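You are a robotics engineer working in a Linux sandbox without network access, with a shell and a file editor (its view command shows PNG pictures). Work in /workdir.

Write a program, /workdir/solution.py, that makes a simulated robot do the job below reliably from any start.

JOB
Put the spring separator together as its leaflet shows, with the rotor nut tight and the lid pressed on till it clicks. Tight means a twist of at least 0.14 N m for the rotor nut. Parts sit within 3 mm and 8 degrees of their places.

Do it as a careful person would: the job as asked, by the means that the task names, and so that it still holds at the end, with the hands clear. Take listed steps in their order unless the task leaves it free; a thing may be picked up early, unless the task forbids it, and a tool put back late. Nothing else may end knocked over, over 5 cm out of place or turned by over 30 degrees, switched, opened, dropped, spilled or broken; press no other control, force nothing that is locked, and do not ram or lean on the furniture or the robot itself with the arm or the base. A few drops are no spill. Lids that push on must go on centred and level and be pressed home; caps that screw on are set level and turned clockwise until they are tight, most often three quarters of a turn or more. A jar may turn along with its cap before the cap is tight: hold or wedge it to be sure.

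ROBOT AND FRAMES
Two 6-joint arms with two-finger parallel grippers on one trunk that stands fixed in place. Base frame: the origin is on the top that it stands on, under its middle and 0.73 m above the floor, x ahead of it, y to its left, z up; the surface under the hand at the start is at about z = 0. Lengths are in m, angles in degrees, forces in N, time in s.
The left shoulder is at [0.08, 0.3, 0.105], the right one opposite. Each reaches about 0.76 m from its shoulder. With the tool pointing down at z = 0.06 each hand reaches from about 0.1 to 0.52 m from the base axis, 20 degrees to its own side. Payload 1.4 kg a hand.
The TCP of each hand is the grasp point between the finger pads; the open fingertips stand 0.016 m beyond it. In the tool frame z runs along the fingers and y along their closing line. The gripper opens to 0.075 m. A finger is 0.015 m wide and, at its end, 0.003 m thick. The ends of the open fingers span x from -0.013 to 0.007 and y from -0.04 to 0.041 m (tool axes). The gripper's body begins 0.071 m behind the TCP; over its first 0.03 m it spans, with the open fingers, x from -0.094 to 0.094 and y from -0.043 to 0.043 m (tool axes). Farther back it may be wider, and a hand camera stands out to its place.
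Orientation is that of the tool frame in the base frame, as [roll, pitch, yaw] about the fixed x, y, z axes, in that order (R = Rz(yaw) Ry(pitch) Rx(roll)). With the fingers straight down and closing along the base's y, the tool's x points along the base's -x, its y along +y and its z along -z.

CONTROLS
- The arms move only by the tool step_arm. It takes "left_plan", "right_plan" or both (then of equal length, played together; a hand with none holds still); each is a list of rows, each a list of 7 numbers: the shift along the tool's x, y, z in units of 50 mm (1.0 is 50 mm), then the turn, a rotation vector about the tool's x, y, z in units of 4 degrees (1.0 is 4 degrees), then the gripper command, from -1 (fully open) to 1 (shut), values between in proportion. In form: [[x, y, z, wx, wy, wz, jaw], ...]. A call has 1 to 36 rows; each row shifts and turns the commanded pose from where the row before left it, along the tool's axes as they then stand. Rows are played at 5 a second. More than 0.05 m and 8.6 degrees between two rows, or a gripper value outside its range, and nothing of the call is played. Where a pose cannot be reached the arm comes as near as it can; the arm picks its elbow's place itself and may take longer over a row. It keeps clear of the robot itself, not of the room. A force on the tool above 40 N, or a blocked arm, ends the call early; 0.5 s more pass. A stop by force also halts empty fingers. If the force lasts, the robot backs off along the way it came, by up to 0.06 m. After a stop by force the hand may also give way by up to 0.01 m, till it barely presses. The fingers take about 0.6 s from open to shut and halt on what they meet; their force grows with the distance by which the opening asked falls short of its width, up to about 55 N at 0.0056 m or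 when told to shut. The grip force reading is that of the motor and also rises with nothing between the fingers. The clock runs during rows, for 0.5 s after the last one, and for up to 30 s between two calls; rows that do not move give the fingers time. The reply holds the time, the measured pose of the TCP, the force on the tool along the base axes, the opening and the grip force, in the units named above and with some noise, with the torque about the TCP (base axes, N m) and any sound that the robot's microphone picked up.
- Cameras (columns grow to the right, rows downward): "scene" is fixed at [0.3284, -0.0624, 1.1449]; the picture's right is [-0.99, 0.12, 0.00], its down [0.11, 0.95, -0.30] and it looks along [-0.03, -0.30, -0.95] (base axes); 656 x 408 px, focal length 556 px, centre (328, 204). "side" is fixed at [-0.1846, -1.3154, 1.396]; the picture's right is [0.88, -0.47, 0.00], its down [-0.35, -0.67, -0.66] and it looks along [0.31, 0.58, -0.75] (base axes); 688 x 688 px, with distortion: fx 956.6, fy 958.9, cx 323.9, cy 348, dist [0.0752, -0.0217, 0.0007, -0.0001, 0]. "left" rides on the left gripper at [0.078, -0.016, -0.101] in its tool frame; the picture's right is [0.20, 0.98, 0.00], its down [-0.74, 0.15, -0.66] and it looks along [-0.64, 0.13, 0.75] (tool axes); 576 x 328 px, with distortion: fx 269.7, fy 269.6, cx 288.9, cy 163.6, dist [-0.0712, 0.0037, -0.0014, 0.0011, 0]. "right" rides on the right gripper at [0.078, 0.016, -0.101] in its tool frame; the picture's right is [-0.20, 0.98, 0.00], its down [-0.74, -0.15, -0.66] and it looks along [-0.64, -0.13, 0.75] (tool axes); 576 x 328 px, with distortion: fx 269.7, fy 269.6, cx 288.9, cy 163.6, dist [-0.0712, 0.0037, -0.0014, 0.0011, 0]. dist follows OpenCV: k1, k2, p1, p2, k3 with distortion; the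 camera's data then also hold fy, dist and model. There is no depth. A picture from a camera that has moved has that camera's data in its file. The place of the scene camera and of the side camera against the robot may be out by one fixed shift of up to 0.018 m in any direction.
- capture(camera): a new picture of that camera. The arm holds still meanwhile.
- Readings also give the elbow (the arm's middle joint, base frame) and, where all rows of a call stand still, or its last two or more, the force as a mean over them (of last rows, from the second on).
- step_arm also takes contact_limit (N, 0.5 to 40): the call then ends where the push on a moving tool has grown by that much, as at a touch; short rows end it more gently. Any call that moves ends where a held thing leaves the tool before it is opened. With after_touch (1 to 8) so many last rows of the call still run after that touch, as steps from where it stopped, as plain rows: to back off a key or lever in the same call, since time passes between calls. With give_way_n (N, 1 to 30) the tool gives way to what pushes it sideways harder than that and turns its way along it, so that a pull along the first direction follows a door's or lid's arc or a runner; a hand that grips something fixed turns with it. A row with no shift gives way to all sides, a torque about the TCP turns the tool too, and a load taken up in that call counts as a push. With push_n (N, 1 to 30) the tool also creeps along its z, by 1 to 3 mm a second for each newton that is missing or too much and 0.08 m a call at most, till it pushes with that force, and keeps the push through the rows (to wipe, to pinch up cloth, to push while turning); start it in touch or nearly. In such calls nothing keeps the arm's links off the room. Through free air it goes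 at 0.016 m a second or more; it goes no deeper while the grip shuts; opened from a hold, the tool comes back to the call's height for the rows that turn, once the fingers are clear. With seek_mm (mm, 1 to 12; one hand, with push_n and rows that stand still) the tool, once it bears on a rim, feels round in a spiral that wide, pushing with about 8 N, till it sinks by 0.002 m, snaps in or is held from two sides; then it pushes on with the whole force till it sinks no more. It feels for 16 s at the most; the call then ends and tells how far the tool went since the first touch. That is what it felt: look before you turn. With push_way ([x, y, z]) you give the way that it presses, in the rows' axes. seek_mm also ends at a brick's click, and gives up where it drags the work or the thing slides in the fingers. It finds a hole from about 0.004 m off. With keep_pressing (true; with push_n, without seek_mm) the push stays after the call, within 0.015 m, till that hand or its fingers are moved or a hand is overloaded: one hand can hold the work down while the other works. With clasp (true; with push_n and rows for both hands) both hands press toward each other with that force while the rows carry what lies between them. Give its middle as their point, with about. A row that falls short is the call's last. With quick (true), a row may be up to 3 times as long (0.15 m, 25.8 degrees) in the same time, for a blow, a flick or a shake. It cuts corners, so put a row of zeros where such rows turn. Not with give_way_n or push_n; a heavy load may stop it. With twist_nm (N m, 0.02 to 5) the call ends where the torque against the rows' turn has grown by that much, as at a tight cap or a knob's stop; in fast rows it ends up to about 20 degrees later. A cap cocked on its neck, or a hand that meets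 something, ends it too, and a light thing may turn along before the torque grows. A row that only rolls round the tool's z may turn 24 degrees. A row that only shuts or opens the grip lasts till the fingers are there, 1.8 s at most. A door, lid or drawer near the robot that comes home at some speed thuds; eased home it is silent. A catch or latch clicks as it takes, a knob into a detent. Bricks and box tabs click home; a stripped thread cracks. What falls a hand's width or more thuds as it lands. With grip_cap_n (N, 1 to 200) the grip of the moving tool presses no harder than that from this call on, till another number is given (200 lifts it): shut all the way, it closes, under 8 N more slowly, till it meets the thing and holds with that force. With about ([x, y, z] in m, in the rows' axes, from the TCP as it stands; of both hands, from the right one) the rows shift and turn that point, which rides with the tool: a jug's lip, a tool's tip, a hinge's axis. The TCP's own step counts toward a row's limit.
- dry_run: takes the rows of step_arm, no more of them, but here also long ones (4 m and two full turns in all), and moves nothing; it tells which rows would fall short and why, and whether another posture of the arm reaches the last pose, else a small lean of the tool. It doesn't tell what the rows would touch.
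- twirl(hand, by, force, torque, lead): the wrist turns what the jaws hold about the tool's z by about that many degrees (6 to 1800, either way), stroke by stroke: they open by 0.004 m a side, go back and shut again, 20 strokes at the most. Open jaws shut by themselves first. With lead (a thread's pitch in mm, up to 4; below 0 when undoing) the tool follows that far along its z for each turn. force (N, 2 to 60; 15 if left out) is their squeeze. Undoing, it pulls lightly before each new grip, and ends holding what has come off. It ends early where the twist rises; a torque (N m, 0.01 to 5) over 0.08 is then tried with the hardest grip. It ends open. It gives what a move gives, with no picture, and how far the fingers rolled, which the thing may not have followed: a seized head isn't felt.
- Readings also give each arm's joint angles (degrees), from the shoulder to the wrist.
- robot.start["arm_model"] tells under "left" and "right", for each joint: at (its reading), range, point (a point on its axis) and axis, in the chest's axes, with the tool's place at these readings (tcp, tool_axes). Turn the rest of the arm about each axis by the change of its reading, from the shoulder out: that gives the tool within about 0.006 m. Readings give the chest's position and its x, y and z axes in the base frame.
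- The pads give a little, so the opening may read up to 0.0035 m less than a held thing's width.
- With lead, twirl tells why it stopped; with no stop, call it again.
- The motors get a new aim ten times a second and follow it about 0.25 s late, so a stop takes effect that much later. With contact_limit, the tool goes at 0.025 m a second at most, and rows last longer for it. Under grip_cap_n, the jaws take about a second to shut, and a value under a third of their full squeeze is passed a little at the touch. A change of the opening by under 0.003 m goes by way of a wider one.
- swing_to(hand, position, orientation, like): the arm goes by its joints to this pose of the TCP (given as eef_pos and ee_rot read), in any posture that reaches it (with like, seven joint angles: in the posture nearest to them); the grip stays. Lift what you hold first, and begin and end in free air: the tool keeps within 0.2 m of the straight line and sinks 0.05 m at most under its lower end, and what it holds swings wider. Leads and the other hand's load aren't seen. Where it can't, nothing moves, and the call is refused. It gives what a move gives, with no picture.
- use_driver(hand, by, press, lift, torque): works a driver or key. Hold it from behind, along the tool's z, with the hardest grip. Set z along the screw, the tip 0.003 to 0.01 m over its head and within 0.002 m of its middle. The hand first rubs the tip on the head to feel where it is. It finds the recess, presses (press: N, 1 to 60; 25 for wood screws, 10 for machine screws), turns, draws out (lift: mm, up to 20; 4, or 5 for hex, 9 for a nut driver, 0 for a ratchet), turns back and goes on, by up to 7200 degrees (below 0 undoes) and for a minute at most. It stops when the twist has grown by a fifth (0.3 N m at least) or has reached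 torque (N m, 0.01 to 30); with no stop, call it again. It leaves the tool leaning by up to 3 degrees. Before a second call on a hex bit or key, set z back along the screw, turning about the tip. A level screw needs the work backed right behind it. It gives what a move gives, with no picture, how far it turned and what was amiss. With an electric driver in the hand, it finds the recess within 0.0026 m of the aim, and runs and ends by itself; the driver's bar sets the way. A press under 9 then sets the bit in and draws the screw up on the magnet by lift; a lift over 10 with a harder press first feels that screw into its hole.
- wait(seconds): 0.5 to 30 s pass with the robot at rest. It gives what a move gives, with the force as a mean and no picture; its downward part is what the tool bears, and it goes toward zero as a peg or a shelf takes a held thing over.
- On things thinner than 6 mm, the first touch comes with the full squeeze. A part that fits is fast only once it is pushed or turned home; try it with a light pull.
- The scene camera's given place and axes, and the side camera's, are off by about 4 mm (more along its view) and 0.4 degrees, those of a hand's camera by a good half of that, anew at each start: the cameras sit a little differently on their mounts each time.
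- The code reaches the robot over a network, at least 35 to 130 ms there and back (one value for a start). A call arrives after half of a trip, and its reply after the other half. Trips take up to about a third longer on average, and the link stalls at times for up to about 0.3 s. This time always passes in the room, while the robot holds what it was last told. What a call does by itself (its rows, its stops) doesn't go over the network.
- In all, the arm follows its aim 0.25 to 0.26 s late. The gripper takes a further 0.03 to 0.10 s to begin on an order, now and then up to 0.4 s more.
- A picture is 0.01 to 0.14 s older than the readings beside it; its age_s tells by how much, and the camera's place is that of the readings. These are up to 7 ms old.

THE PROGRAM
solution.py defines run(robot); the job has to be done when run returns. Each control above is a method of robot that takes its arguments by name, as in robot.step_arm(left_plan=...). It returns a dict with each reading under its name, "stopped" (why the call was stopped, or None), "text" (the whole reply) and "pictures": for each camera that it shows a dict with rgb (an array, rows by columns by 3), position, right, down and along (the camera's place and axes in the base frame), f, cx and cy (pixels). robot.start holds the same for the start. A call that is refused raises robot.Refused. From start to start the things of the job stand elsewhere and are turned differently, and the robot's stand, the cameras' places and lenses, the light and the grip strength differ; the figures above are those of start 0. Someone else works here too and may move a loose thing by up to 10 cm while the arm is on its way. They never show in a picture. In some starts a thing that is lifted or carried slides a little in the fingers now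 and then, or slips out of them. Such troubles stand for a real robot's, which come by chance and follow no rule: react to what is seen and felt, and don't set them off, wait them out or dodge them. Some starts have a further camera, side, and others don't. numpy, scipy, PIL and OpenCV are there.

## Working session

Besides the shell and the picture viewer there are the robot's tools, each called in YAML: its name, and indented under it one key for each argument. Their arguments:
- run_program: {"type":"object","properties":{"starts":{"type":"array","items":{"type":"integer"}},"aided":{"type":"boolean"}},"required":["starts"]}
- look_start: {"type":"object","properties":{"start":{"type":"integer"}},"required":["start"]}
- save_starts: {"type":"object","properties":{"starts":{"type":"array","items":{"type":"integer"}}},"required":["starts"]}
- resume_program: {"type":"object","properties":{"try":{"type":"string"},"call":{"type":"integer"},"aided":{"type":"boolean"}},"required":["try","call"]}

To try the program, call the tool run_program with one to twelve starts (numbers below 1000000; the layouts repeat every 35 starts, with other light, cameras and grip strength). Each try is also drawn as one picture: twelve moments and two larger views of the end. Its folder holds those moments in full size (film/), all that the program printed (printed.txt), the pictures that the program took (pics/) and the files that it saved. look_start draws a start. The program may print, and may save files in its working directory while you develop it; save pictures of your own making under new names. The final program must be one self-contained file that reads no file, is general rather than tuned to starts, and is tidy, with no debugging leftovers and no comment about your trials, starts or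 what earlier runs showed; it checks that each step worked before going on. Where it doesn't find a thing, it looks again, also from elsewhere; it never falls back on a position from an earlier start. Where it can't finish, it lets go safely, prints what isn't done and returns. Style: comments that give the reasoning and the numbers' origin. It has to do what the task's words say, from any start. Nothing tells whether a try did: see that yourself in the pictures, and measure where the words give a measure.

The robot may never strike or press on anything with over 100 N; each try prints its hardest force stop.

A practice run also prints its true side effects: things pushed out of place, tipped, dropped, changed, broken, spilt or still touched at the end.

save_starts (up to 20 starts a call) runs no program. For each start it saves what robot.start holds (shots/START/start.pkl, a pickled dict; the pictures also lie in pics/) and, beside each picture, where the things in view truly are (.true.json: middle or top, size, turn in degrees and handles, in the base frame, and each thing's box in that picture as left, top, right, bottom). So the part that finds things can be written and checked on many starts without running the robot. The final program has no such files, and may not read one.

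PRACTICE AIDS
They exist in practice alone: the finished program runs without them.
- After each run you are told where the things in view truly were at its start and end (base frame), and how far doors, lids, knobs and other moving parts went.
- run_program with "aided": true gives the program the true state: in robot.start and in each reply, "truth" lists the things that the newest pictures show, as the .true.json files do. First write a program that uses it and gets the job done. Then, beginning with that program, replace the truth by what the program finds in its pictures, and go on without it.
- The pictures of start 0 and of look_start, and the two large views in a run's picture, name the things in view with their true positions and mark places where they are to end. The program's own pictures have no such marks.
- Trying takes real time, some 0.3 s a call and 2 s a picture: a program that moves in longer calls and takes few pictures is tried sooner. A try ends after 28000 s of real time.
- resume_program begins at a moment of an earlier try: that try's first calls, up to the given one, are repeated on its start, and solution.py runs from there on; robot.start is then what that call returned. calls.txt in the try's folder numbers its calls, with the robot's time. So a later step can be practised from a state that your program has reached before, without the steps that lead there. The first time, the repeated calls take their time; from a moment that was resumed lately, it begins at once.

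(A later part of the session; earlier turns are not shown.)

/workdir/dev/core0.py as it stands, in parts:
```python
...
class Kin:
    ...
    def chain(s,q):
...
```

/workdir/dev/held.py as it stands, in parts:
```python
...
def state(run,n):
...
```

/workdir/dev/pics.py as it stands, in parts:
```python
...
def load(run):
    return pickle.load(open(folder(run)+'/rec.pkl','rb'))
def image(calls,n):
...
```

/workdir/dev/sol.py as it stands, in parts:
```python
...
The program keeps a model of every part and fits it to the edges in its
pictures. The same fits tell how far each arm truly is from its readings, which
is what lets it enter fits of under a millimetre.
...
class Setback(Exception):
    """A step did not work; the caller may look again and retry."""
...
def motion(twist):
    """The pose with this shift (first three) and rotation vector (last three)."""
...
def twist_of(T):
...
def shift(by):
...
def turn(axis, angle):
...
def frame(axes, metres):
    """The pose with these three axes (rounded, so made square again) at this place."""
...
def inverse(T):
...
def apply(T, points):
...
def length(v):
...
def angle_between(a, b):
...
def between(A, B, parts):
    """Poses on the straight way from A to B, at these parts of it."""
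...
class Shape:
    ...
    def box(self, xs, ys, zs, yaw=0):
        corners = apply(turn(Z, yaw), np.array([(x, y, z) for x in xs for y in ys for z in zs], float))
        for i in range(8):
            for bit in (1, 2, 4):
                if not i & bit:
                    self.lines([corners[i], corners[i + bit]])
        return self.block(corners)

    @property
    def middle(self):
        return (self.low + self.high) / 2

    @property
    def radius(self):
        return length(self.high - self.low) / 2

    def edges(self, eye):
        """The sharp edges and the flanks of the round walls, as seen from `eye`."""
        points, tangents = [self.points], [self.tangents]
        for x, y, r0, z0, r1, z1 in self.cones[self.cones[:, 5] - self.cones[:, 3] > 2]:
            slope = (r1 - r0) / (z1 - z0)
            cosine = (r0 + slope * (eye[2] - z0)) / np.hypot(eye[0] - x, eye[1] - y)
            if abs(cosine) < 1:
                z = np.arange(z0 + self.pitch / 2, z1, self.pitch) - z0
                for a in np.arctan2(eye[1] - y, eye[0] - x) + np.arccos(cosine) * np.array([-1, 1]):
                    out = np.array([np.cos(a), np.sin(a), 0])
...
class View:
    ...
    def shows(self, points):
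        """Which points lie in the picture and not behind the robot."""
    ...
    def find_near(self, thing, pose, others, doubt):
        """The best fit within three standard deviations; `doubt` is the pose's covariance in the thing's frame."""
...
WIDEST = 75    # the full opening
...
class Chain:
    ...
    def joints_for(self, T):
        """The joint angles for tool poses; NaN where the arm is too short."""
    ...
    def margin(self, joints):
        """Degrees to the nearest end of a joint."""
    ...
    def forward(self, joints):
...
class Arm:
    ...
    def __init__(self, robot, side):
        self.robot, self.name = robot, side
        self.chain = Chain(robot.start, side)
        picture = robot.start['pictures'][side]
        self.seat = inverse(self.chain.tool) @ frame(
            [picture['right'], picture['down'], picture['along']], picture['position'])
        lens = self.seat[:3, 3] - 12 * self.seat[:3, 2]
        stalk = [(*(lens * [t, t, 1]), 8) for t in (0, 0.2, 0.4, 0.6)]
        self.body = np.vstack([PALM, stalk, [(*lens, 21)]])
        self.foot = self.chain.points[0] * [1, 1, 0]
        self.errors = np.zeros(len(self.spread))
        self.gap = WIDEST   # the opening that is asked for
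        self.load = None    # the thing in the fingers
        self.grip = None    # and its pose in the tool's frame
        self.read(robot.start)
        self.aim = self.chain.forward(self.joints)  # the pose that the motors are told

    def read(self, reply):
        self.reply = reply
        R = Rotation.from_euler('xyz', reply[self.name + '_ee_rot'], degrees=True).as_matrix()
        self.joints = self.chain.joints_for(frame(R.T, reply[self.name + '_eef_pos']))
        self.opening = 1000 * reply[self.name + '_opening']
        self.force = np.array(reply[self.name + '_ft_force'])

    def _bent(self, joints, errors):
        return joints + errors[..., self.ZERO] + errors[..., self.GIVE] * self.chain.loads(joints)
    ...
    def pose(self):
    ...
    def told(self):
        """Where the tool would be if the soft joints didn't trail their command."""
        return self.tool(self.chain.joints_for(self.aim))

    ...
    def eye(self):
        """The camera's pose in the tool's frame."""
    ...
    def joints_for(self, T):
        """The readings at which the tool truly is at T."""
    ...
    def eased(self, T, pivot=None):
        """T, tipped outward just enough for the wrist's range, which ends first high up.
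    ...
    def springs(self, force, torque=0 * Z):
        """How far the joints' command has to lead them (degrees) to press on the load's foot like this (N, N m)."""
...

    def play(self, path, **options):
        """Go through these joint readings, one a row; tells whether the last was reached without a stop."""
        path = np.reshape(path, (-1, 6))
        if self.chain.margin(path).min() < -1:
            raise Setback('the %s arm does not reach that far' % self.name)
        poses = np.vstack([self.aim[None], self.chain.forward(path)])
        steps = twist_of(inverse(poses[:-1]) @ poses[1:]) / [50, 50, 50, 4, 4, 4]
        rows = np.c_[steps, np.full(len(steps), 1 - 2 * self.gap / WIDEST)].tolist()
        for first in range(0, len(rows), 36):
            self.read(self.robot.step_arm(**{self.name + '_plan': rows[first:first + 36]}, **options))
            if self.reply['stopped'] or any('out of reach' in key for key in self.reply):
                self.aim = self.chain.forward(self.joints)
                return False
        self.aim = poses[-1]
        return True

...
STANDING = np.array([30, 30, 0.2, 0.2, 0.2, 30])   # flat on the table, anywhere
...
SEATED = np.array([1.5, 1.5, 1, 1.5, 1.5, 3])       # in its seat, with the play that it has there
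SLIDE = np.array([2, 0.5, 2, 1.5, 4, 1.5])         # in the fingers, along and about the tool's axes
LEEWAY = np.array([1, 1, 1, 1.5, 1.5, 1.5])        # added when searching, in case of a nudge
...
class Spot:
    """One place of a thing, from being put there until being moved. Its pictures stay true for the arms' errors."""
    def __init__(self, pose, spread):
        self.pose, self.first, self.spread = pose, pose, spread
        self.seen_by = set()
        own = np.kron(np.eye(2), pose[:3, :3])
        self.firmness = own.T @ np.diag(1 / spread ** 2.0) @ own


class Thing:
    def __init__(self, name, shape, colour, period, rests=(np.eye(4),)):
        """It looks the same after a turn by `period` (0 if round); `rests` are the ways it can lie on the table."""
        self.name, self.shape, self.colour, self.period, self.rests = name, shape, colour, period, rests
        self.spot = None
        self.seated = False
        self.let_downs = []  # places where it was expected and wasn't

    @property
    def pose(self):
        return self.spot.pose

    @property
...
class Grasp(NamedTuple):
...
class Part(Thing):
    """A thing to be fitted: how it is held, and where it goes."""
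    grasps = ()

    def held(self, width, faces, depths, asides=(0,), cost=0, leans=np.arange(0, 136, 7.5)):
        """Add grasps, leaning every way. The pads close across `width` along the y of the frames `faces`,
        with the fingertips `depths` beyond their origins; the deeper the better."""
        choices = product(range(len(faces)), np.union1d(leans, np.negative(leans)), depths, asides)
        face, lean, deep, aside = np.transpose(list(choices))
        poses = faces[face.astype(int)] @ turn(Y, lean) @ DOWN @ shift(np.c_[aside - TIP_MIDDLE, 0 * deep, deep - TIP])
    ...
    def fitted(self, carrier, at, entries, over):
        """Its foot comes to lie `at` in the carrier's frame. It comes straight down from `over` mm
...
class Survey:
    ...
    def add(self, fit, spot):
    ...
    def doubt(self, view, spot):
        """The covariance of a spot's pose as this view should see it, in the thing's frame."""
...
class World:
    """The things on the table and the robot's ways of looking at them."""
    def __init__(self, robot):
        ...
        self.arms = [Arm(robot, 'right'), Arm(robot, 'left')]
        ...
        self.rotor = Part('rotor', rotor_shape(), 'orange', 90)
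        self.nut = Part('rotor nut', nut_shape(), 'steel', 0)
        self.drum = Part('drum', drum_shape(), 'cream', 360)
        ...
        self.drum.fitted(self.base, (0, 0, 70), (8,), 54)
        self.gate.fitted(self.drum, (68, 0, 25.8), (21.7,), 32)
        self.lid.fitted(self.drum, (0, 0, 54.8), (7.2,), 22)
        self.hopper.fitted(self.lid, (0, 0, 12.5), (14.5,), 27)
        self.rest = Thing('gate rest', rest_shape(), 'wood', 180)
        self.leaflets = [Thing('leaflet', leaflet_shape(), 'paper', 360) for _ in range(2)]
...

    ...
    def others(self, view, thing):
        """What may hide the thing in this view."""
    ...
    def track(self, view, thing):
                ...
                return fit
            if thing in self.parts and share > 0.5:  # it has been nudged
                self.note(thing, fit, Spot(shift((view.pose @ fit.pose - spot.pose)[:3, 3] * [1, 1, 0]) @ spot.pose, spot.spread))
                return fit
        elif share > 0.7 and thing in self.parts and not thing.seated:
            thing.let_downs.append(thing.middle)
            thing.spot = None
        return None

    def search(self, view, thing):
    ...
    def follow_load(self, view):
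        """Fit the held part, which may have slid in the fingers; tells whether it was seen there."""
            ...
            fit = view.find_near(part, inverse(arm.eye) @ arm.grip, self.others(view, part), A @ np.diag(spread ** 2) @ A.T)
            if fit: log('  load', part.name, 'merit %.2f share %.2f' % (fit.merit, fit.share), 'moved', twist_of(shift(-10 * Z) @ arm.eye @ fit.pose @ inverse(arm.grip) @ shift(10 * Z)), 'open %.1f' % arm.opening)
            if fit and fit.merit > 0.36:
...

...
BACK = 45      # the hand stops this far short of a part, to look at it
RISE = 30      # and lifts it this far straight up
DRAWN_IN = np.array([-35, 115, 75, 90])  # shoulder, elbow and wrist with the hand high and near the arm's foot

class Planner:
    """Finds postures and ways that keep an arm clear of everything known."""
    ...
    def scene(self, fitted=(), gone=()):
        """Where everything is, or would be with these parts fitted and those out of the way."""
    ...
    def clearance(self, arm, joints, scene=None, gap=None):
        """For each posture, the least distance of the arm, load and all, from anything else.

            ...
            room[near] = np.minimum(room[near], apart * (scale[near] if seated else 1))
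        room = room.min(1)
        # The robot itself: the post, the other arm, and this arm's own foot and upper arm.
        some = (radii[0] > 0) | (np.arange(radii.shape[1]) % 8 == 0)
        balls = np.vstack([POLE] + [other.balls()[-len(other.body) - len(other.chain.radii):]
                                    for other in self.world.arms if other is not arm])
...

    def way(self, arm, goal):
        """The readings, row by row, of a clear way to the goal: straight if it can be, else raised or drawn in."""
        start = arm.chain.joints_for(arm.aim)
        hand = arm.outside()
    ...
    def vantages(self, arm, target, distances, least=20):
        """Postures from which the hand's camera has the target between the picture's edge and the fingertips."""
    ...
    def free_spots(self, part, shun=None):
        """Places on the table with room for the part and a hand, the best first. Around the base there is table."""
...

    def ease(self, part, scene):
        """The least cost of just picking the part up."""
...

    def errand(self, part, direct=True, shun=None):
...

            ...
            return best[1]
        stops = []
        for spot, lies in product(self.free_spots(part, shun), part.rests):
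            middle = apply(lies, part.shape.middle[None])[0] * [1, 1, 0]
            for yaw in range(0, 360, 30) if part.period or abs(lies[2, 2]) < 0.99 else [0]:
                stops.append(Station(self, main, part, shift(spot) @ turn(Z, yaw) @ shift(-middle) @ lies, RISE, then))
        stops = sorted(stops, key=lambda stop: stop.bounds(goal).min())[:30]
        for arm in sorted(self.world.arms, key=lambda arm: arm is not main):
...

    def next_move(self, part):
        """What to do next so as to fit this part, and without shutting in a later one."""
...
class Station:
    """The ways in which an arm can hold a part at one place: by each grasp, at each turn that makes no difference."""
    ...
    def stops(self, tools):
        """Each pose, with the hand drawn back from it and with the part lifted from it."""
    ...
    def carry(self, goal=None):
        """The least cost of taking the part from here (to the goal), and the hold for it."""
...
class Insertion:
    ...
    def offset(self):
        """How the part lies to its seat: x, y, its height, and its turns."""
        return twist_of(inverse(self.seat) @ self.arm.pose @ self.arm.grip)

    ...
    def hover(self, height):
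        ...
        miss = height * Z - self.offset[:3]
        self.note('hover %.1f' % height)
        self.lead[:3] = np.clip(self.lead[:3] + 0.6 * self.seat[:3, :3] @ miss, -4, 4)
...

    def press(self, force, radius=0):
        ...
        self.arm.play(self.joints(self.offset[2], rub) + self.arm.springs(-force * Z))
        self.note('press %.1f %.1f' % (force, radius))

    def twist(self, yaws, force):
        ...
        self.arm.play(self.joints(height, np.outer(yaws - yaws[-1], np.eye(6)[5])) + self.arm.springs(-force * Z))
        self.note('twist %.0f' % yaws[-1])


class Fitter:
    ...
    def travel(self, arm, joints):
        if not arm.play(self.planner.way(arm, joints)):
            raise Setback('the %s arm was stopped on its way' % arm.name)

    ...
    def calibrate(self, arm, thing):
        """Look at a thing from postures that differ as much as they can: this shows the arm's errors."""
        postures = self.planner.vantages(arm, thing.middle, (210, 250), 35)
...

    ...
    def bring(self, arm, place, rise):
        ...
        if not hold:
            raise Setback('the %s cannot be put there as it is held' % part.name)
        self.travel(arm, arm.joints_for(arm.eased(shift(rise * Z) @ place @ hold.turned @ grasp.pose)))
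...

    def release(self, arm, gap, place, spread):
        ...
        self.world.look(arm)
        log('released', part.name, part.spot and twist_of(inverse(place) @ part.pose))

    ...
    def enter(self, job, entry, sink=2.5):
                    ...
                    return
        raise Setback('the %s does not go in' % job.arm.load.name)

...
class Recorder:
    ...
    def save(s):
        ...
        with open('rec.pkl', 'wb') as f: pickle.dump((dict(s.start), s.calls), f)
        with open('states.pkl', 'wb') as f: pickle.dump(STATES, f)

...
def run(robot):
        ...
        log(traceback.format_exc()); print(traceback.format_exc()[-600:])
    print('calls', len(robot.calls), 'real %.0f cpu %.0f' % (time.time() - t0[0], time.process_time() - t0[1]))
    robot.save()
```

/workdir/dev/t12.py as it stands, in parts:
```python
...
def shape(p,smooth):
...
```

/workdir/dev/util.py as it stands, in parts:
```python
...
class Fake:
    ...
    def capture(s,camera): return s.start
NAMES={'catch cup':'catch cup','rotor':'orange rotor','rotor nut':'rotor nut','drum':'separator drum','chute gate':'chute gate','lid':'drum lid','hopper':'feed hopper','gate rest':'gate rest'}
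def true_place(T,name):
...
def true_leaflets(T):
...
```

```bash
cd /workdir; cp -r src src_ctx4; python3 - <<'E'
def sub(path, a, b, n=1):
    s=open(path).read(); assert s.count(a)>=1, (path,a); open(path,'w').write(s.replace(a,b) if n==0 else s.replace(a,b,n))
p='src/p4_arm.py'
sub(p,"""        self.grip = None    # and its pose in the tool's frame
        self.read(robot.start)
        self.aim = self.chain.forward(self.joints)  # the pose that the motors are told
""","""        self.grip = None    # and its pose in the tool's frame
        self.barred = []    # postures at which it was stopped
        self.read(robot.start)
        self.aim = self.joints  # where the motors' command would bring the joints in free air
""")
sub(p,"""        self.force = np.array(reply[self.name + '_ft_force'])
""","""        self.force = np.array(reply[self.name + '_ft_force'])
        self.torque = np.array(reply[self.name + '_ft_torque'])
""")
sub(p,"""        \"\"\"Where the tool would be if the soft joints didn't trail their command.\"\"\"
        return self.tool(self.chain.joints_for(self.aim))""","""        \"\"\"Where the tool would be if nothing held the soft joints back.\"\"\"
        return self.tool(self.aim)""")
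s=open(p).read(); i=s.index("    def play(self")
s=s[:i]+'''    def play(self, path, free=True, **options):
        """Go through these joint readings; tells whether the last was reached without a stop.

        Rows are relative, so the command itself never shows. But whatever the joints miss
        it by in `free` air is sag, drift or friction, and the next move makes up for most of it.
        """
        path = np.reshape(path, (-1, 6))
        if self.chain.margin(path).min() < -1:
            raise Setback('the %s arm does not reach that far' % self.name)
        path = np.vstack([self.aim, np.clip(path, *self.chain.limits.T)])
        poses = self.chain.forward(np.vstack([self.aim] + [self.joint_line(a, b, 45) for a, b in zip(path, path[1:])]))
        steps = twist_of(inverse(poses[:-1]) @ poses[1:]) / [50, 50, 50, 4, 4, 4]
        rows = np.c_[steps, np.full(len(steps), 1 - 2 * self.gap / WIDEST)].tolist()
        for first in range(0, len(rows), 36):
            before = self.opening
            self.read(self.robot.step_arm(**{self.name + '_plan': rows[first:first + 36]}, **options))
            if self.reply['stopped'] or extra(self.reply): log('REPLY', self.reply['stopped'], extra(self.reply), 'open', self.opening)
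            if self.load and before > 8 > self.opening:
                part, self.load, self.aim = self.load, None, self.joints
                part.lost(self.pose @ self.grip)
                raise Setback('the %s slipped out' % part.name)
            if self.reply['stopped'] or any('out of reach' in key for key in self.reply):
                self.aim = self.joints
                return False
        self.aim = path[-1] + 0.7 * free * (self.joints - path[-1])
        return True

    def line(self, goal, step=6, **options):
        """Tell the tool to go straight to a pose, by `step` mm (or degrees) a row at most."""
        told = self.told
        count = int(length(twist_of(inverse(told) @ goal).reshape(2, 3)).max() / step) + 1
        return self.play(self.joints_for(between(told, goal, np.arange(1, count + 1) / count)), **options)

    def settle(self, goal, within):
        """Go to a pose in free air, and again until the tool is that near to it."""
        goal = self.eased(goal)
        for _ in range(6):
            self.line(goal)
            if length((goal - self.pose)[:3, 3]) < within:
                return

    def shut(self):
        self.gap = 0
        self.play([self.aim] * 2, free=False)

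    def open(self, gap):
        """Let go, after easing off: a hand that still pressed would jump."""
        self.play(self.joints, free=False)
        self.gap, self.load = gap, None
        self.play([self.aim] * 2, free=False)

    def joint_line(self, start, end, step=30):
        """Readings from `start` to `end`, so close that no row goes over `step` mm or 8.2 degrees."""
        poses = self.chain.forward(np.linspace(start, end, 21))
        moves = twist_of(inverse(poses[:-1]) @ poses[1:])
        count = 20 * max(length(moves[:, :3]).max() / step, length(moves[:, 3:]).max() / 8.2)
        return np.linspace(start, end, int(count) + 2)[1:]

'''
open(p,'w').write(s)

p='src/p5_world.py'
sub(p,"""SLIDE = np""","""ASKEW = np.array([3, 3, 4, 4, 4, 4])               # at its seat, but perhaps not in it
SLIDE = np""")
sub(p,"""        self.seated = False
        self.let_downs = []  # places where it was expected and wasn't
""","""        self.seated = False
        self.let_downs = []  # places where it was expected and wasn't

    def lost(self, place):
        self.let_downs.append(apply(place, self.shape.middle[None])[0])
        self.spot, self.seated = None, False
""")
sub(p,"""    grasps = ()
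""","""    grasps = ()
    slack = False  # still to be tightened or pressed home
""")
sub(p,"""    @property
    def turns(self):""","""    @property
    def in_place(self):
        \"\"\"Within 2.5 mm and 4 degrees of its seat, inside the job's 3 and 8; a slack part stands up to 8 mm proud.\"\"\"
        off = twist_of(inverse(self.place @ self.turns) @ self.pose)
        turned = np.abs(off[:, 5]).min() if self.period else 0
        off = off[np.abs(off[:, 5]).argmin()]
        return max(length(off[:2]), off[2] - 5.5 * self.slack) < 2.5 and max(length(off[3:5]), turned) < 4

    @property
    def turns(self):""")

p='src/p6_look.py'
sub(p,"self.gate.fitted(self.drum, (68, 0, 25.8), (21.7,), 32)","self.gate.fitted(self.drum, (68, 0, 29), (18.5,), 30)")
sub(p,"""        self.rest = Thing(""","""        self.nut.slack = self.lid.slack = True
        self.rest = Thing(""")
sub(p,"""            if thing in self.parts and share > 0.5:  # it has been nudged
                self.note(thing, fit, Spot(shift((view.pose @ fit.pose - spot.pose)[:3, 3] * [1, 1, 0]) @ spot.pose, spot.spread))
                return fit
        elif share > 0.7 and thing in self.parts and not thing.seated:
            thing.let_downs.append(thing.middle)
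            thing.spot = None
        return None
""","""            if thing in self.parts and share > 0.4:  # it has been nudged, along the table or in its seat's play
                place = view.pose @ fit.pose
                slid = shift((place - spot.pose)[:3, 3] * [1, 1, 0]) @ spot.pose
                self.note(thing, fit, Spot(place if thing.seated else slid, spot.spread))
                return fit
        elif share > 0.7 and thing in self.parts and not thing.seated:
            thing.lost(spot.pose)
        return None

    def search_seat(self, view, part):
        \"\"\"Look for a part at its seat, however it lies there; tells whether it was seen.\"\"\"
        spot = Spot(part.place @ shift(2 * Z), ASKEW)
        fit = view.find_near(part, view.from_base @ spot.pose, self.others(view, part), self.survey.doubt(view, spot))
        log('search seat', part.name, fit and 'merit %.2f share %.2f' % (fit.merit, fit.share))
        if fit and fit.merit > 0.42 and fit.share > 0.3:
            self.note(part, fit, spot)
            return True
        return False
""")
p='src/p7_plan.py'
sub(p,"start = arm.chain.joints_for(arm.aim)","start = arm.aim")
sub(p,"""        room = room.min(1)
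""","""        room = room.min(1)
        for barred in arm.barred:
            room[np.abs(joints - barred)[:, :5].max(1) < 5] = 0
""")
sub(p,"""    def ease(self, part, scene):""","""    def free_places(self, part, shun=None):
        \"\"\"The part's ways of lying at those spots.\"\"\"
        for spot, lies in product(self.free_spots(part, shun), part.rests):
            middle = apply(lies, part.shape.middle[None])[0] * [1, 1, 0]
            for yaw in range(0, 360, 30) if part.period or abs(lies[2, 2]) < 0.99 else [0]:
                yield shift(spot) @ turn(Z, yaw) @ shift(-middle) @ lies

    def strokes(self, arm, nut, height, tool):
        \"\"\"The longest clockwise run of turns, 8 degrees apart, for a hand at `tool` in the frame of the nut on its stud.\"\"\"
        yaws = np.arange(360, -360, -8)
        joints = arm.joints_for(nut.place @ shift(height * Z) @ turn(Z, yaws) @ tool)
        able = arm.chain.margin(joints) > 1.5
        if able.any():
            able[able] = self.clearance(arm, joints[able], self.scene(gone=[nut]), NUT_GAP) > 2.5
        return max(np.split(yaws, np.flatnonzero(~able)), key=len)[1:]

    def ease(self, part, scene):""")
sub(p,"""        stops = []
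        for spot, lies in product(self.free_spots(part, shun), part.rests):
            middle = apply(lies, part.shape.middle[None])[0] * [1, 1, 0]
            for yaw in range(0, 360, 30) if part.period or abs(lies[2, 2]) < 0.99 else [0]:
                stops.append(Station(self, main, part, shift(spot) @ turn(Z, yaw) @ shift(-middle) @ lies, RISE, then))
""","""        stops = [Station(self, main, part, place, RISE, then) for place in self.free_places(part, shun)]
""")
sub(p,"DRAWN_IN = ","NUT_GAP = 36   # the opening between two strokes: 6 mm a side\nDRAWN_IN = ")
E
cat > src/p8_work.py <<'E'
# ---------------------------------------------------------------- the work

class Insertion:
    """Small moves of a held part at its seat. Heights are those of its foot over the seat."""

    def __init__(self, world, arm, turned):
        self.world, self.arm, self.part, self.turned = world, arm, arm.load, turned

    @property
    def seat(self):
        return self.part.place @ self.turned

    @property
    def offset(self):
        """How the part lies to its seat: x, y, its height, and its turns."""
        return twist_of(inverse(self.seat) @ self.arm.pose @ self.arm.grip)

    @property
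    def height(self):
        return self.offset[2]

    def joints(self, height, offsets=np.zeros(6)):
        arm = self.arm
        return arm.joints_for(arm.eased(self.seat @ shift(height * Z) @ motion(offsets) @ inverse(arm.grip)))

    def note(self, what):
        arm = self.arm
        log('   ' + what, self.offset, 'F', arm.force, 'M', arm.torque, 'lag', arm.joints - arm.aim, 'open %.1f' % arm.opening)

    def look(self):
        view = self.world.look(self.arm)
        self.world.follow_load(view)
        return view

    def hover(self, height):
        """Go to this height; gives how far to the side the part then is."""
        self.arm.play(self.arm.joint_line(self.arm.aim, self.joints(height), 6))
        self.note('hover %.1f' % height)
        return length(self.offset[:2])

    def centre(self, entry):
        """Bring the part onto its mark, just over an entry. The joints stick and slip, so it takes a few goes."""
        self.hover(entry + 7)
        self.look()
        for height in (3.5, 2, 1.5, 1.5, 1.5, 1.5):
            if self.hover(entry + height) < 0.5 and height < 3:
                return

    @staticmethod
    def rub(radius):
        """Offsets that spiral out to this radius and back, with as many degrees of twist to and fro."""
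        t = np.linspace(0, 1, 8 * int(radius) + 9)[1:] if radius else np.ones(2)
        rounds = 2 * np.pi * t * (int(radius) + 1)
        swell = radius * np.minimum(1.25 * t, 5 - 5 * t)
        return swell[:, None] * np.c_[np.cos(rounds), np.sin(rounds), np.zeros((len(t), 3)), np.sin(0.6 * rounds)]

    def press(self, force, radius=0):
        """Push straight down with about this force, rubbing round meanwhile."""
        self.arm.play(self.joints(self.height, self.rub(radius)) + self.arm.springs(-force * Z), free=False)
        self.note('press %.1f %.1f' % (force, radius))

    def enter(self, entry):
        """Get the part past an entry."""
        for _ in range(3):
            self.centre(entry)
            self.arm.play(self.joints(entry - 4, self.rub(0)), free=False)
            self.note('down')
            for radius in (0, 3, 5, None):
                if self.height < entry - 2.5:
                    return
                if radius is not None:
                    self.press(2.5, radius)
        raise Setback('the %s does not go in' % self.part.name)

    def bed(self, height):
        """Press the part down to this height, which may lie a little under its seat."""
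        stuck = 0
        for _ in range(14):
            before = self.height
            if before < height + 1:
                return
            self.press(3 + 2 * stuck, 2 * stuck)
            stuck = stuck + 1 if self.height > before - 0.5 else 0
            if stuck and self.height < height + 2.5:
                return
            if stuck > 2:
                break
        raise Setback('the %s sticks on its way in' % self.part.name)

    def slot(self, entry):
        """Lower the gate into the chute.

        Under 1 N on the overhanging chute tips the loose drum, and the arm can't feel that little. So
        the blade goes down by short steps, and the camera tells whether the chute went down with it.
        """
        drum = self.part.carrier
        for radius in (1, 2, 2, 3, 3):
            self.centre(entry)
            level, seat = drum.pose, self.seat
            for depth in (1, 2.5, 4, 5.5):
                self.arm.play(self.joints(entry - depth, self.rub(radius * (depth < 2))))
                seen = self.look().fits[drum]
                self.note('slot %.1f' % depth); log('   drum', twist_of(inverse(level) @ drum.pose))
                if not seen or angle_between(level[:3, 2], drum.pose[:3, 2]) > 2.5:
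                    break
                if self.height < entry - 3.5:
                    for height in (entry - 8, 5, 2):  # it drops the rest when let go
                        self.hover(height)
                    return
            self.arm.line(seat @ shift((entry + 7) * Z) @ inverse(self.arm.grip))
            self.world.search_seat(self.world.view(self.arm), drum)
        raise Setback('the gate does not go in')

    def stroke(self, yaws):
        """Turn the nut through these angles; tells whether it came tight."""
        arm = self.arm

        def twist(yaws, **options):
            offsets = np.outer(yaws - yaws[-1], np.eye(6)[5])
            self.turned = turn(Z, yaws[-1])
            done = arm.play(self.joints(self.height, offsets) + arm.springs(-2.5 * Z), free=False, **options)
            self.note('twist %.0f' % yaws[-1])
            return done

        if twist(yaws, twist_nm=0.15):
            return False
        yaw = yaws[-1] + self.offset[5] % 360
        for lead in LEADS:
            if yaw - lead < yaws[-1]:
                return False
            twist(np.full(3, yaw - lead))
            yaw = yaw - lead + self.offset[5]
            if lead in (3, 5, 8): log('TRUE', truth(self.world.robot.capture(camera=arm.name), 'rotor nut', 'orange rotor'))
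        return True

    def click(self):
        """Press the lid until it clicks; tells whether it did."""
        for force in (5, 8, 11, 14, 17, 20, 24, 28):
            self.press(force)
            if extra(self.arm.reply):
                return True
        return True

LEADS = (1, 1.5, 2, 2, 2.5, 2.5, 3, 3, 3.5, 4, 5, 6, 8)


class Fitter:
    def __init__(self, robot):
        self.world = World(robot)
        self.planner = Planner(self.world)
        self.calibrated = set()

    # ------------------------------------------------------------ looking

    def travel(self, arm, joints):
        if not arm.play(self.planner.way(arm, joints)):
            arm.barred.append(joints)
            raise Setback('the %s arm was stopped on its way' % arm.name)

    def park(self, arm, swing=0):
        self.travel(arm, np.r_[swing, DRAWN_IN, 0])

    def look_from_above(self):
        for camera in self.world.cameras:
            self.world.look(camera, search=True)

    def take_stock(self):
        world = self.world
        for camera in world.cameras:
            world.look(camera, world.robot.start['pictures'][camera.name], search=True)
        for arm in world.arms[::-1]:
            self.park(arm)
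        if len(world.things) < 11:
            self.look_from_above()

    def inspect(self, arm, point, distances=(220, 260), apart=0):
        """Look at a point from the nearest posture that lies `apart` degrees from the present one or more."""
        postures = self.planner.vantages(arm, point, distances)
        far = np.abs(postures - arm.joints).max(1)
        if not (far >= apart).any():
            raise Setback('the %s hand gets no view of %s' % (arm.name, point.round()))
        self.travel(arm, postures[np.where(far >= apart, far, np.inf).argmin()])
        return self.world.look(arm, search=True)

    def find(self, thing):
        """Look for a thing with the arms drawn aside one way and the other, then from close by."""
        world = self.world
        for swing in (0, 50, -50):
            for arm in world.arms:
                self.park(arm, swing * np.sign(arm.foot[1]) * (arm is world.arms[0]))
            self.look_from_above()
            if thing.spot:
                return
            if swing == 0 and thing in world.parts and thing.carrier.seated and thing.let_downs:
                if world.search_seat(self.inspect(world.main, apply(thing.place, thing.shape.middle[None])[0]), thing):
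                    thing.seated = thing.in_place
                if thing.spot:
                    return
        points = [np.array([x, y, 20.0]) for x in (200, 380) for y in range(-550, 200, 150)]
        for point in thing.let_downs[-1:] + points:
            arm = min(world.arms, key=lambda arm: length(arm.foot - point))
            if len(self.planner.vantages(arm, point * [1, 1, 0], (280, 340))):
                self.inspect(arm, point * [1, 1, 0], (280, 340))
                self.park(arm)
            if thing.spot:
                return
        raise Setback('the %s is nowhere to be seen' % thing.name)

    def calibrate(self, arm, thing):
        """Look at a thing from postures that differ as much as they can: this shows the arm's errors."""
        postures = self.planner.vantages(arm, thing.middle, (210, 250), 35)
        if len(postures):
            chosen = [np.abs(postures - arm.joints).max(1).argmin()]
            for _ in range(6):
                chosen.append(length((postures[:, None] - postures[chosen]) * [1, 1, 1, 1, 1, 0.5]).min(1).argmax())
            for joints in sorted(postures[chosen], key=lambda joints: joints[5]):
                self.travel(arm, joints)
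                self.world.look(arm)
        self.calibrated.add(arm)

    def verify(self, part, view):
        """Make sure that a part lies in its seat; where it doesn't, it counts as loose again."""
        world = self.world
        if view.fits.get(part) and part.in_place:
            return
        # One view says little about depth, so a doubt is settled by two more.
        middle = apply(part.place, part.shape.middle[None])[0]
        for _ in range(2):
            view = self.inspect(world.main, middle, apart=40)
            seen = view.fits.get(part) or world.search_seat(view, part)
            log('verify', part.name, bool(seen), twist_of(inverse(part.place) @ part.pose))
            if seen and part.in_place:
                return
        part.seated = False
        if not seen:
            part.lost(part.place)
        raise Setback('the %s is not in its seat' % part.name)

    # ------------------------------------------------------------ handling

    def draw_back(self, arm):
        arm.line(arm.eased(arm.pose @ shift(-0.7 * BACK * Z)))

    def grasp(self, arm, part, hold):
        def tool():
            return part.pose @ hold.turned @ hold.grasp.pose

        planned, arm.gap = tool(), hold.gap
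        self.travel(arm, arm.joints_for(arm.eased(planned @ shift(-0.7 * BACK * Z))))
        # A last look: the part or a neighbour may have been moved meanwhile.
        seen = self.world.look(arm, search=True).fits.get(part)
        if not part.spot or length((tool() - planned)[:3, 3]) > 6:
            raise Setback('the %s is not where it was' % part.name)
        if not seen and not part.spot.doubted:
            part.spot.doubted = True
            part.spot.seen_by.discard(arm)
            raise Setback('the %s wants a second look' % part.name)
        if self.planner.clearance(arm, arm.joints_for(tool())[None], self.planner.scene(gone=[part]), hold.gap)[0] < 1:
            raise Setback('something is in the way of the hand')
        arm.settle(tool() @ shift(-14 * Z), 2)
        arm.settle(tool(), 1.2)
        off = twist_of(inverse(arm.pose) @ tool())
        arm.shut()
        log('shut', off, arm.opening, twist_of(inverse(arm.pose) @ tool()))
        if abs(arm.opening - hold.grasp.width + 1.5) > 4:  # the pads give by up to 3.5 mm
            arm.open(hold.gap)
            self.draw_back(arm)
            part.spot.seen_by.discard(arm)
            raise Setback('the fingers missed the ' + part.name)
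        # The pads centre the part and square it up; along them it stays where it was.
        arm.load, part.spot = part, None
        arm.grip = motion(off * [1, 0, 1, 0, 1, 0]) @ inverse(hold.turned @ hold.grasp.pose)

    def lift(self, arm):
        for rider in self.world.parts:
            if rider.carrier is arm.load and rider.seated:
                rider.lost(rider.pose)
        arm.line(arm.eased(shift(RISE * Z) @ arm.told))
        self.world.follow_load(self.world.look(arm))

    def holding(self, arm, place, rise):
        """The cost of bringing the load to a place as it is held, and the hold for that."""
        grasp = Grasp(inverse(arm.grip), arm.opening, 0)
        return Station(self.planner, arm, arm.load, place, rise, self.planner.scene(), [grasp]).carry()

    def bring(self, arm, place, rise):
        """Carry the load to `rise` over a place; gives the hold that suits the arm best there."""
        for _ in range(3):
            hold = self.holding(arm, place, rise)[1]
            if not hold:
                break
            self.travel(arm, arm.joints_for(arm.eased(shift(rise * Z) @ place @ hold.turned @ hold.grasp.pose)))
            self.world.follow_load(self.world.look(arm))
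            slid = twist_of(arm.grip @ hold.grasp.pose)
            if length(slid[:3]) < 3 and length(slid[3:]) < 4:
                return hold
        raise Setback('the %s cannot be put there as it is held' % arm.load.name)

    def release(self, arm, gap, spot):
        arm.load.spot = spot
        arm.open(gap)
        self.draw_back(arm)
        return self.world.look(arm)

    def put_down(self, arm, place):
        hold = self.bring(arm, place, RISE)
        place = place @ hold.turned
        arm.settle(shift(5 * Z) @ place @ inverse(arm.grip), 2)
        arm.line(shift(-7 * Z) @ arm.told, free=False)
        self.release(arm, hold.gap, Spot(place, STANDING * [0.1, 0.1, 1, 1, 1, 0.2]))
        if arm is not self.world.main:
            self.park(arm)

    def set_aside(self, arm):
        """Put the load down wherever it can be as it is held; if need be, from a few millimetres up."""
        for drop in (0, 4, 8):
            places = [shift(drop * Z) @ place for place in self.planner.free_places(arm.load)]
            cost, place = min(((self.holding(arm, place, RISE)[0], place) for place in places),
                              key=lambda pair: pair[0], default=(np.inf, None))
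            if cost < np.inf:
                return self.put_down(arm, place)
        raise Setback('there is no place to put the %s down' % arm.load.name)

    # ------------------------------------------------------------ fitting

    def insert(self, arm):
        part, world = arm.load, self.world
        hold = self.bring(arm, part.place, part.over)
        job = Insertion(world, arm, hold.turned)
        yaws = self.planner.strokes(arm, part, 6, inverse(arm.grip)) if part is world.nut else ()
        if len(yaws):
            job.turned = turn(Z, yaws[0])
        try:
            job.hover(part.over)
            for entry in part.entries:
                (job.slot if part is world.gate else job.enter)(entry)
            if part is not world.gate:
                job.bed(5 if part.slack else 0)
        except Setback:
            if arm.load:
                job.hover(part.over)
            raise
        part.seated = True
        if len(yaws):  # the first stroke starts the thread while the nut is still held level
            job.stroke(yaws)
        if part is world.lid:
            part.slack = not job.click()
        log('seated', part.name, job.offset)
        height = np.clip(job.height, 0, 7) * part.slack
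        view = self.release(arm, hold.gap, Spot(job.seat @ shift(height * Z), SEATED))
        log('released', part.name, twist_of(inverse(job.seat) @ part.pose))
        self.verify(part, view)

    def tighten(self, arm, nut):
        """Screw the nut down, stroke by stroke. The thread takes about five turns."""
        # One height serves all strokes, as the pads are longer than the nut's travel.
        grasps = [grasp for grasp in nut.grasps if grasp.cost == 0 and grasp.pose[2, 2] < -0.85]
        runs = [self.planner.strokes(arm, nut, 2, grasp.pose) for grasp in grasps]
        grasp, yaws = max(zip(grasps, runs), key=lambda pair: len(pair[1]) + 50 * -pair[0].pose[2, 2])
        if len(yaws) < 5:
            raise Setback('the arm cannot turn the nut')
        log('tighten', yaws[0], yaws[-1], grasp.pose[2, 2])
        tools = nut.place @ shift(2 * Z) @ turn(Z, yaws) @ grasp.pose
        arm.gap = NUT_GAP
        self.travel(arm, arm.joints_for(arm.eased(tools[0] @ shift(-0.7 * BACK * Z))))
        for _ in range(3600 // (yaws[0] - yaws[-1])):
            arm.settle(tools[0], 1.5)
            arm.shut()
            if abs(arm.opening - grasp.width + 1.5) > 4:
                arm.open(NUT_GAP)
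                break
            arm.load, arm.grip = nut, inverse(grasp.pose)
            job = Insertion(self.world, arm, turn(Z, yaws[0]))
            nut.slack = not job.stroke(yaws)
            arm.open(NUT_GAP)
            if not nut.slack:
                break
            arm.play(arm.joints_for(tools[length((tools - arm.pose)[:, :3, 0]).argmin()::-1]))
        self.draw_back(arm)
        nut.spot = Spot(nut.place, SEATED * [1, 1, 3, 1, 1, 1])
        view = self.world.look(arm)
        log('tightened', twist_of(inverse(nut.place) @ nut.pose))
        if nut.slack:
            raise Setback('the nut does not come tight')
        self.verify(nut, view)

    def advance(self):
        """Take the next step that is wanting; tells whether there was one."""
        world = self.world
        for arm in world.arms:
            if arm.load:
                self.set_aside(arm)
        if not world.base.spot:
            self.find(world.base)
        if world.main not in self.calibrated:
            self.calibrate(world.main, world.base)
        part = next((part for part in world.parts if part.slack or not part.seated), None)
        if not part:
            return False
        if not part.spot:
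            self.find(part)
        elif part.seated and part is world.nut:
            self.tighten(world.main, part)
        else:
            arm, part, hold, stop = self.planner.next_move(part)
            log('ERRAND', arm.name, part.name, 'seat' if stop is None else stop[:3, 3], 'w', hold.grasp.width, 'gap', hold.gap, 'down %.2f' % -(part.pose @ hold.turned @ hold.grasp.pose)[2, 2], 't', arm.reply['t'])
            if arm not in self.calibrated:
                self.calibrate(arm, part)
            elif arm not in part.spot.seen_by:
                self.inspect(arm, part.middle)
            else:
                self.grasp(arm, part, hold)
                self.lift(arm)
                self.insert(arm) if stop is None else self.put_down(arm, stop)
        return True


def main(robot, fitter=None):
    if not fitter:
        fitter = Fitter(robot)
        fitter.take_stock()
    setbacks = 0
    for _ in range(60):
        checkpoint(fitter)
        try:
            if not fitter.advance():
                break
        except (Setback, robot.Refused) as setback:
            log('SETBACK', setback); print(setback)
            setbacks += 1
            if setbacks > 6:
                break
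    fitter.park(fitter.world.main)
    print('not done:', [part.name for part in fitter.world.parts if part.slack or not part.seated])

E
sed -i 's/        self.seen_by = set()/        self.seen_by, self.doubted = set(), False/' src/p5_world.py
cat > src/p9_debug.py <<'E'

# DEBUG
import pickle, time, traceback, sys, types, io
np.set_printoptions(linewidth=200, suppress=True, precision=2)
VERBOSE = True
RESUME = None
LOG = []
def log(*a):
    if VERBOSE: LOG.append(' '.join(map(str, a)))
    if VERBOSE == 2: print(LOG[-1])

def extra(r):
    return {k: v for k, v in r.items() if k not in ('t', 'stopped', 'text', 'pictures', 'truth', 'taken') and not k.startswith('chest') and not any(k.startswith(s + t) for s in ('left', 'right') for t in ('_', ' joints'))} or ''

def truth(r, *names):
    return [(t['name'][-5:], np.round(1000 * np.array(t['centre'])), t['yaw'], t['tilt']) for t in r.get('truth', []) if t['name'] in names]

class Recorder:
    def __init__(s, robot):
        s.robot, s.start, s.Refused, s.calls = robot, robot.start, robot.Refused, []
    def __getattr__(s, name):
        if name.startswith('__'): raise AttributeError(name)
        def call(**k):
            try:
                r = getattr(s.robot, name)(**k)
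            except s.Refused as e:
                s.calls.append((name, k, str(e))); raise
            c = dict(r); c['pictures'] = {n: {**p, 'rgb': cv2.imencode('.png', p['rgb'])[1]} for n, p in r.get('pictures', {}).items()}
            s.calls.append((name, k, c))
            if name == 'capture': log('[%d]' % len(s.calls))
            return r
        return call
    def save(s):
        with open('log.txt', 'w') as f: f.write('\n'.join(LOG) + '\n')
        with open('rec.pkl', 'wb') as f: pickle.dump((dict(s.start), s.calls), f)
        with open('states.pkl', 'wb') as f: pickle.dump(STATES, f)
        with open('ckpt.pkl', 'wb') as f: pickle.dump(CKPT, f)

STATES, CKPT = {}, {}
_view = World.view
def _spy(w, rig, picture=None):
    v = _view(w, rig, picture)
    if hasattr(w.robot, 'calls'):
        everything = [w.base, w.rest] + w.leaflets + w.parts
        STATES[len(w.robot.calls)] = dict(errors=[r.errors.copy() for r in w.arms + w.cameras], poses=[t.spot and (t.pose.copy(), t.seated) for t in everything],
            arms=[(a.joints, a.opening, a.load and everything.index(a.load), a.grip) for a in w.arms])
    return v
World.view = _spy

def _shared(w):
    out = {'robot': w.robot}
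    for i, t in enumerate([w.base, w.rest] + w.leaflets + w.parts):
        out['shape%d' % i] = t.shape
        if t in w.parts: out['grasps%d' % i] = t.grasps
    return out

def checkpoint(fitter):
    w = fitter.world
    if not hasattr(w.robot, 'calls'): return
    ids = {id(v): k for k, v in _shared(w).items()}
    class P(pickle.Pickler):
        def persistent_id(s, o):
            if isinstance(o, type) and globals().get(o.__name__) is o and o.__module__ == Fitter.__module__: return 'class:' + o.__name__
            return ids.get(id(o))
    replies = [a.reply for a in w.arms]
    for a in w.arms: a.reply = {k: v for k, v in a.reply.items() if k != 'pictures'}
    f = io.BytesIO()
    try: P(f).dump(fitter)
    except Exception as e: log('ckpt failed', e)
    CKPT[len(w.robot.calls)] = f.getvalue(); log('CKPT', len(w.robot.calls))

def restore(folder, n, robot):
    start = pickle.load(open(folder + '/rec.pkl', 'rb'))[0]
    w = World(types.SimpleNamespace(start=start)); w.robot = robot; shared = _shared(w)
    class U(pickle.Unpickler):
        def persistent_load(s, k): return globals()[k[6:]] if k.startswith('class:') else shared[k]
    return U(io.BytesIO(pickle.load(open(folder + '/ckpt.pkl', 'rb'))[n])).load(), start

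def run(robot):
    robot = Recorder(robot); t0 = time.time(), time.process_time()
    try:
        fitter = None
        if RESUME:
            fitter, robot.start = restore(*RESUME, robot)
            robot.calls = [('skip', {}, '')] * RESUME[1]
        main(robot, fitter)
    except Exception:
        log(traceback.format_exc()); print(traceback.format_exc()[-600:])
    print('calls', len(robot.calls), 'real %.0f cpu %.0f' % (time.time() - t0[0], time.process_time() - t0[1]))
    robot.save()
E
dev/build.sh; cat dev/replay.py; python3 -m pyflakes dev/sol.py 2>&1 | head
```

```text
import sys,os,glob; sys.path.insert(0,'/workdir/dev')
from pics import load
import cv2,pickle
class Refused(Exception): pass
class Replay:
    Refused=Refused
    def __init__(s,run): s.start,s.rec=load(run); s.n=0
    def __getattr__(s,name):
        def call(**k):
            nm,kk,r=s.rec[s.n]; s.n+=1
            assert nm==name,(s.n,nm,name)
            if isinstance(r,str): raise Refused(r)
            r=dict(r); r['pictures']={n:{**p,'rgb':cv2.imdecode(p['rgb'],1)} for n,p in r['pictures'].items()}
            return r
        return call
if __name__=='__main__':
    import sol
    d=glob.glob('/workdir/runs/%03d_*'%int(sys.argv[1]))[0]; r=Replay(sys.argv[1])
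    os.makedirs('/tmp/replay',exist_ok=True); os.chdir('/tmp/replay'); sol.run(r)
    if len(sys.argv)>2: os.system('cp states.pkl '+d)
python3.13: No module named pyflakes
```

```bash
cd /workdir; cat dev/t7.py | head -30; cat > dev/mock.py <<'E'
# kinematic mock: tests control flow and planner, with true places instead of vision
from util import *
import sol,types,traceback
class Refused(Exception): pass
class Mock:
    Refused=Refused
    def __init__(s,i):
        s.start=pickle.load(open(f'/workdir/shots/{i}/start.pkl','rb')); s.t=0; s.n=0; s.width=0
        s.state=dict(s.start); s.pose={k:frame(Rotation.from_euler('xyz',s.start[k+'_ee_rot'],degrees=True).as_matrix().T,s.start[k+'_eef_pos']) for k in('left','right')}
    def step_arm(s,left_plan=None,right_plan=None,**o):
        k,rows=('left',left_plan) if left_plan else ('right',right_plan); s.n+=1
        for r in rows:
            r=np.array(r); assert length(r[:3])<=1 and length(r[3:6])<=2.15,r
            s.pose[k]=s.pose[k]@motion(r[:6]*[50,50,50,4,4,4])
        s.t+=0.2*len(rows)+0.6
        s.state.update({k+'_eef_pos':s.pose[k][:3,3]/1000,k+'_ee_rot':Rotation.from_matrix(s.pose[k][:3,:3]).as_euler('xyz',degrees=True),k+'_opening':max((1-r[6])/2*75,s.width if r[6]>.99 else 0)/1000,'t':round(s.t),'stopped':None})
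        return {k:v for k,v in s.state.items() if k in('t','stopped') or k.startswith(('left_','right_'))}
class Fits(dict):
    def get(s,k): return True
    def __missing__(s,k): return True
def go(i,verbose=False):
    sol.LOG.clear(); r=Mock(i); f=Fitter(r); w=f.world; T=true_things(i)
    for t in [w.base,w.rest]+w.parts: t.spot=Spot(true_place(T,t.name),STANDING); t.spot.seen_by=set(w.arms)
    for t,p in zip(w.leaflets,true_leaflets(T)): t.spot=Spot(p,STANDING)
    def look(rig,picture=None,search=False):
        for t in w.things: t.spot.seen_by.add(rig)
        return types.SimpleNamespace(fits=Fits())
    w.look=look; w.follow_load=lambda v:True
    g=f.grasp
    def grasp(arm,part,hold): r.width=hold.grasp.width-1; g(arm,part,hold)
    f.grasp=grasp; count=[0]; st=sol.Insertion.stroke
    def stroke(s,yaws): st(s,yaws); count[0]+=yaws[0]-yaws[-1]; s.arm.play(s.joints(2)); return count[0]>2000
    sol.Insertion.stroke=stroke; t0=time.time()
    try:
        for a in w.arms[::-1]: f.park(a)
        sol.main(r,f)
    except Exception: print(traceback.format_exc()[-900:])
    sol.Insertion.stroke=st
    print(i,'calls',r.n,'t',r.t//1,'cpu %.0f'%(time.time()-t0),'|',' '.join(l.split()[2][:3]+l.split()[3][:3]+('L' if ' left ' in l else '')+('' if ' seat ' in l else '>') for l in sol.LOG if l.startswith('ERRAND')),'|',[l for l in sol.LOG if l.startswith('tighten ')],flush=True)
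    if verbose: print('\n'.join(l[:200] for l in sol.LOG))
if __name__=='__main__':
    for i in sys.argv[1:]: go(int(i.rstrip('v')),i.endswith('v'))
E
export OMP_NUM_THREADS=1 OPENBLAS_NUM_THREADS=1; cd dev; timeout 500 python3 mock.py 5 16
```

```text
from util import *
import sol; sol.VERBOSE=False
def truth_world(i):
    w=World(Fake(i)); T=true_things(i)
    w.base.spot=Spot(true_place(T,'base'),STANDING)
    for t in w.parts+[w.rest]:
        try: t.spot=Spot(true_place(T,t.name),STANDING)
        except KeyError: print('missing',t.name)
    for l,P in zip(w.leaflets,true_leaflets(T)): l.spot=Spot(P,STANDING)
    for a in w.arms: a.joints=np.r_[0,DRAWN_IN,0]; a.aim=a.chain.forward(a.joints)
    return w
if __name__=='__main__':
  for i in map(int,sys.argv[1:]):
    t=time.time(); w=truth_world(i); P=Planner(w); out=[]; t1=time.time()
    for p in w.parts:
        txt=''
        try:
          for k in range(5):
            e=P.next_move(p); T=e.part.pose@e.hold.turned@e.hold.grasp.pose
            c=Station(P,e.arm,e.part,e.part.pose,RISE,P.scene(),[e.hold.grasp]).carry()[0]
            txt+='%s %s%.0f w%d c%.0f'%(e.part.name[-4:],e.arm.name[0],angle_between(T[:3,2],-Z),e.hold.grasp.width,c)
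            if e.stop is None: break
            e.part.spot=Spot(e.stop,STANDING); txt+=' > '
        except Setback as e: txt+='FAIL'
        if '>' in txt or 'FAIL' in txt or c>20: out.append(txt)
        p.spot=Spot(p.place,STANDING); p.seated=True
    print(i,' | '.join(out),'%.0fs'%(time.time()-t1),flush=True)
not done: []
5 calls 201 t 387.0 cpu 29 | catcup rotsea rotnut drusea chugat> chugat lidsea hopsea | ['tighten 256 16 -1.0']
there is no clear way for the right arm
there is no clear way for the right arm
there is no clear way for the right arm
there is no clear way for the right arm
there is no clear way for the right arm
there is no clear way for the right arm
there is no clear way for the right arm
not done: ['drum', 'chute gate', 'lid', 'hopper']
16 calls 119 t 259.0 cpu 16 | catcup rotsea rotnut drusea drusea drusea drusea drusea drusea drusea | ['tighten 248 16 -0.9914448613738104']
```

```bash
cd /workdir/dev; export OMP_NUM_THREADS=1 OPENBLAS_NUM_THREADS=1; timeout 500 python3 mock.py 16v | grep -v "^   " | sed -n '/tighten/,$p' | head -24 | cut -c1-200
```

```text
16 calls 119 t 259.0 cpu 16 | catcup rotsea rotnut drusea drusea drusea drusea drusea drusea drusea | ['tighten 248 16 -0.9914448613738104']
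way left 6.0 (4, np.float64(0.0), np.int64(0))
way right 7.7 (4, np.float64(0.0), np.int64(0))
way right 0.3 (4, np.float64(0.0), np.float64(0.0))
way right 0.8 (4, np.float64(0.0), np.float64(0.0))
way right 7.7 (4, np.float64(0.0), np.float64(0.0))
way right 6.0 (4, np.float64(0.0), np.float64(0.0))
way right 4.4 (4, np.float64(0.0), np.float64(0.0))
way right 6.1 (4, np.float64(0.0), np.float64(0.0))
way right 0.8 (4, np.float64(0.0), np.float64(0.0))
ERRAND right catch cup seat w 55 gap 71 down 0.97 t 29
way right 0.8 (4, np.float64(0.0), np.float64(8.0))
shut [ 0.    0.02  0.01 -0.    0.    0.  ] 54.0 [ 0.    0.02  0.01 -0.    0.    0.  ]
way right 0.8 (6, np.float64(8.0), np.float64(0.0))
seated catch cup [-1.42 -5.04 -3.84 -1.29  0.36  0.01]
released catch cup [0. 0. 0. 0. 0. 0.]
ERRAND right rotor seat w 20 gap 36 down 0.92 t 55
way right 0.8 (4, np.float64(8.0), np.float64(18.0))
shut [ 0.    0.02  0.02 -0.    0.    0.  ] 19.0 [ 0.    0.02  0.02 -0.    0.    0.  ]
way right 0.1 (4, np.float64(0.0), np.float64(8.0))
seated rotor [ 3.3   3.14  0.27  1.13 -1.2  -0.01]
released rotor [0. 0. 0. 0. 0. 0.]
ERRAND right rotor nut seat w 24.2 gap 40.2 down 0.97 t 82
way right 0.8 (4, np.float64(8.0), np.float64(8.0))
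```

```bash
cd /workdir/dev; export OMP_NUM_THREADS=1 OPENBLAS_NUM_THREADS=1; timeout 500 python3 mock.py 16v | grep -v "^   " | sed -n '/^tighten /,$p' | head -12 | cut -c1-200; python3 lay.py | sed -n 17p | cut -c1-400
```

```text
tighten 248 16 -0.9914448613738104
way right 3.0 (4, np.float64(8.0), np.float64(0.0))
tightened [0. 0. 0. 0. 0. 0.]
ERRAND right drum seat w 24 gap 40 down 0.79 t 256
way right -20.1 (4, np.float64(8.0), np.float64(0.0))
SETBACK there is no clear way for the right arm
ERRAND right drum seat w 24 gap 40 down 0.79 t 256
way right -20.1 (4, np.float64(8.0), np.float64(0.0))
SETBACK there is no clear way for the right arm
ERRAND right drum seat w 24 gap 40 down 0.79 t 256
way right -20.1 (4, np.float64(8.0), np.float64(0.0))
SETBACK there is no clear way for the right arm
16 M(0.348,-0.032) cup(45,-4) rot(15,16) nut(22,2) dr(40,21,-178) g(43,-21,-60) lid(33,-22) hop(45,-13) hL(63,54,-90) sL(63,-2,-89) 
```

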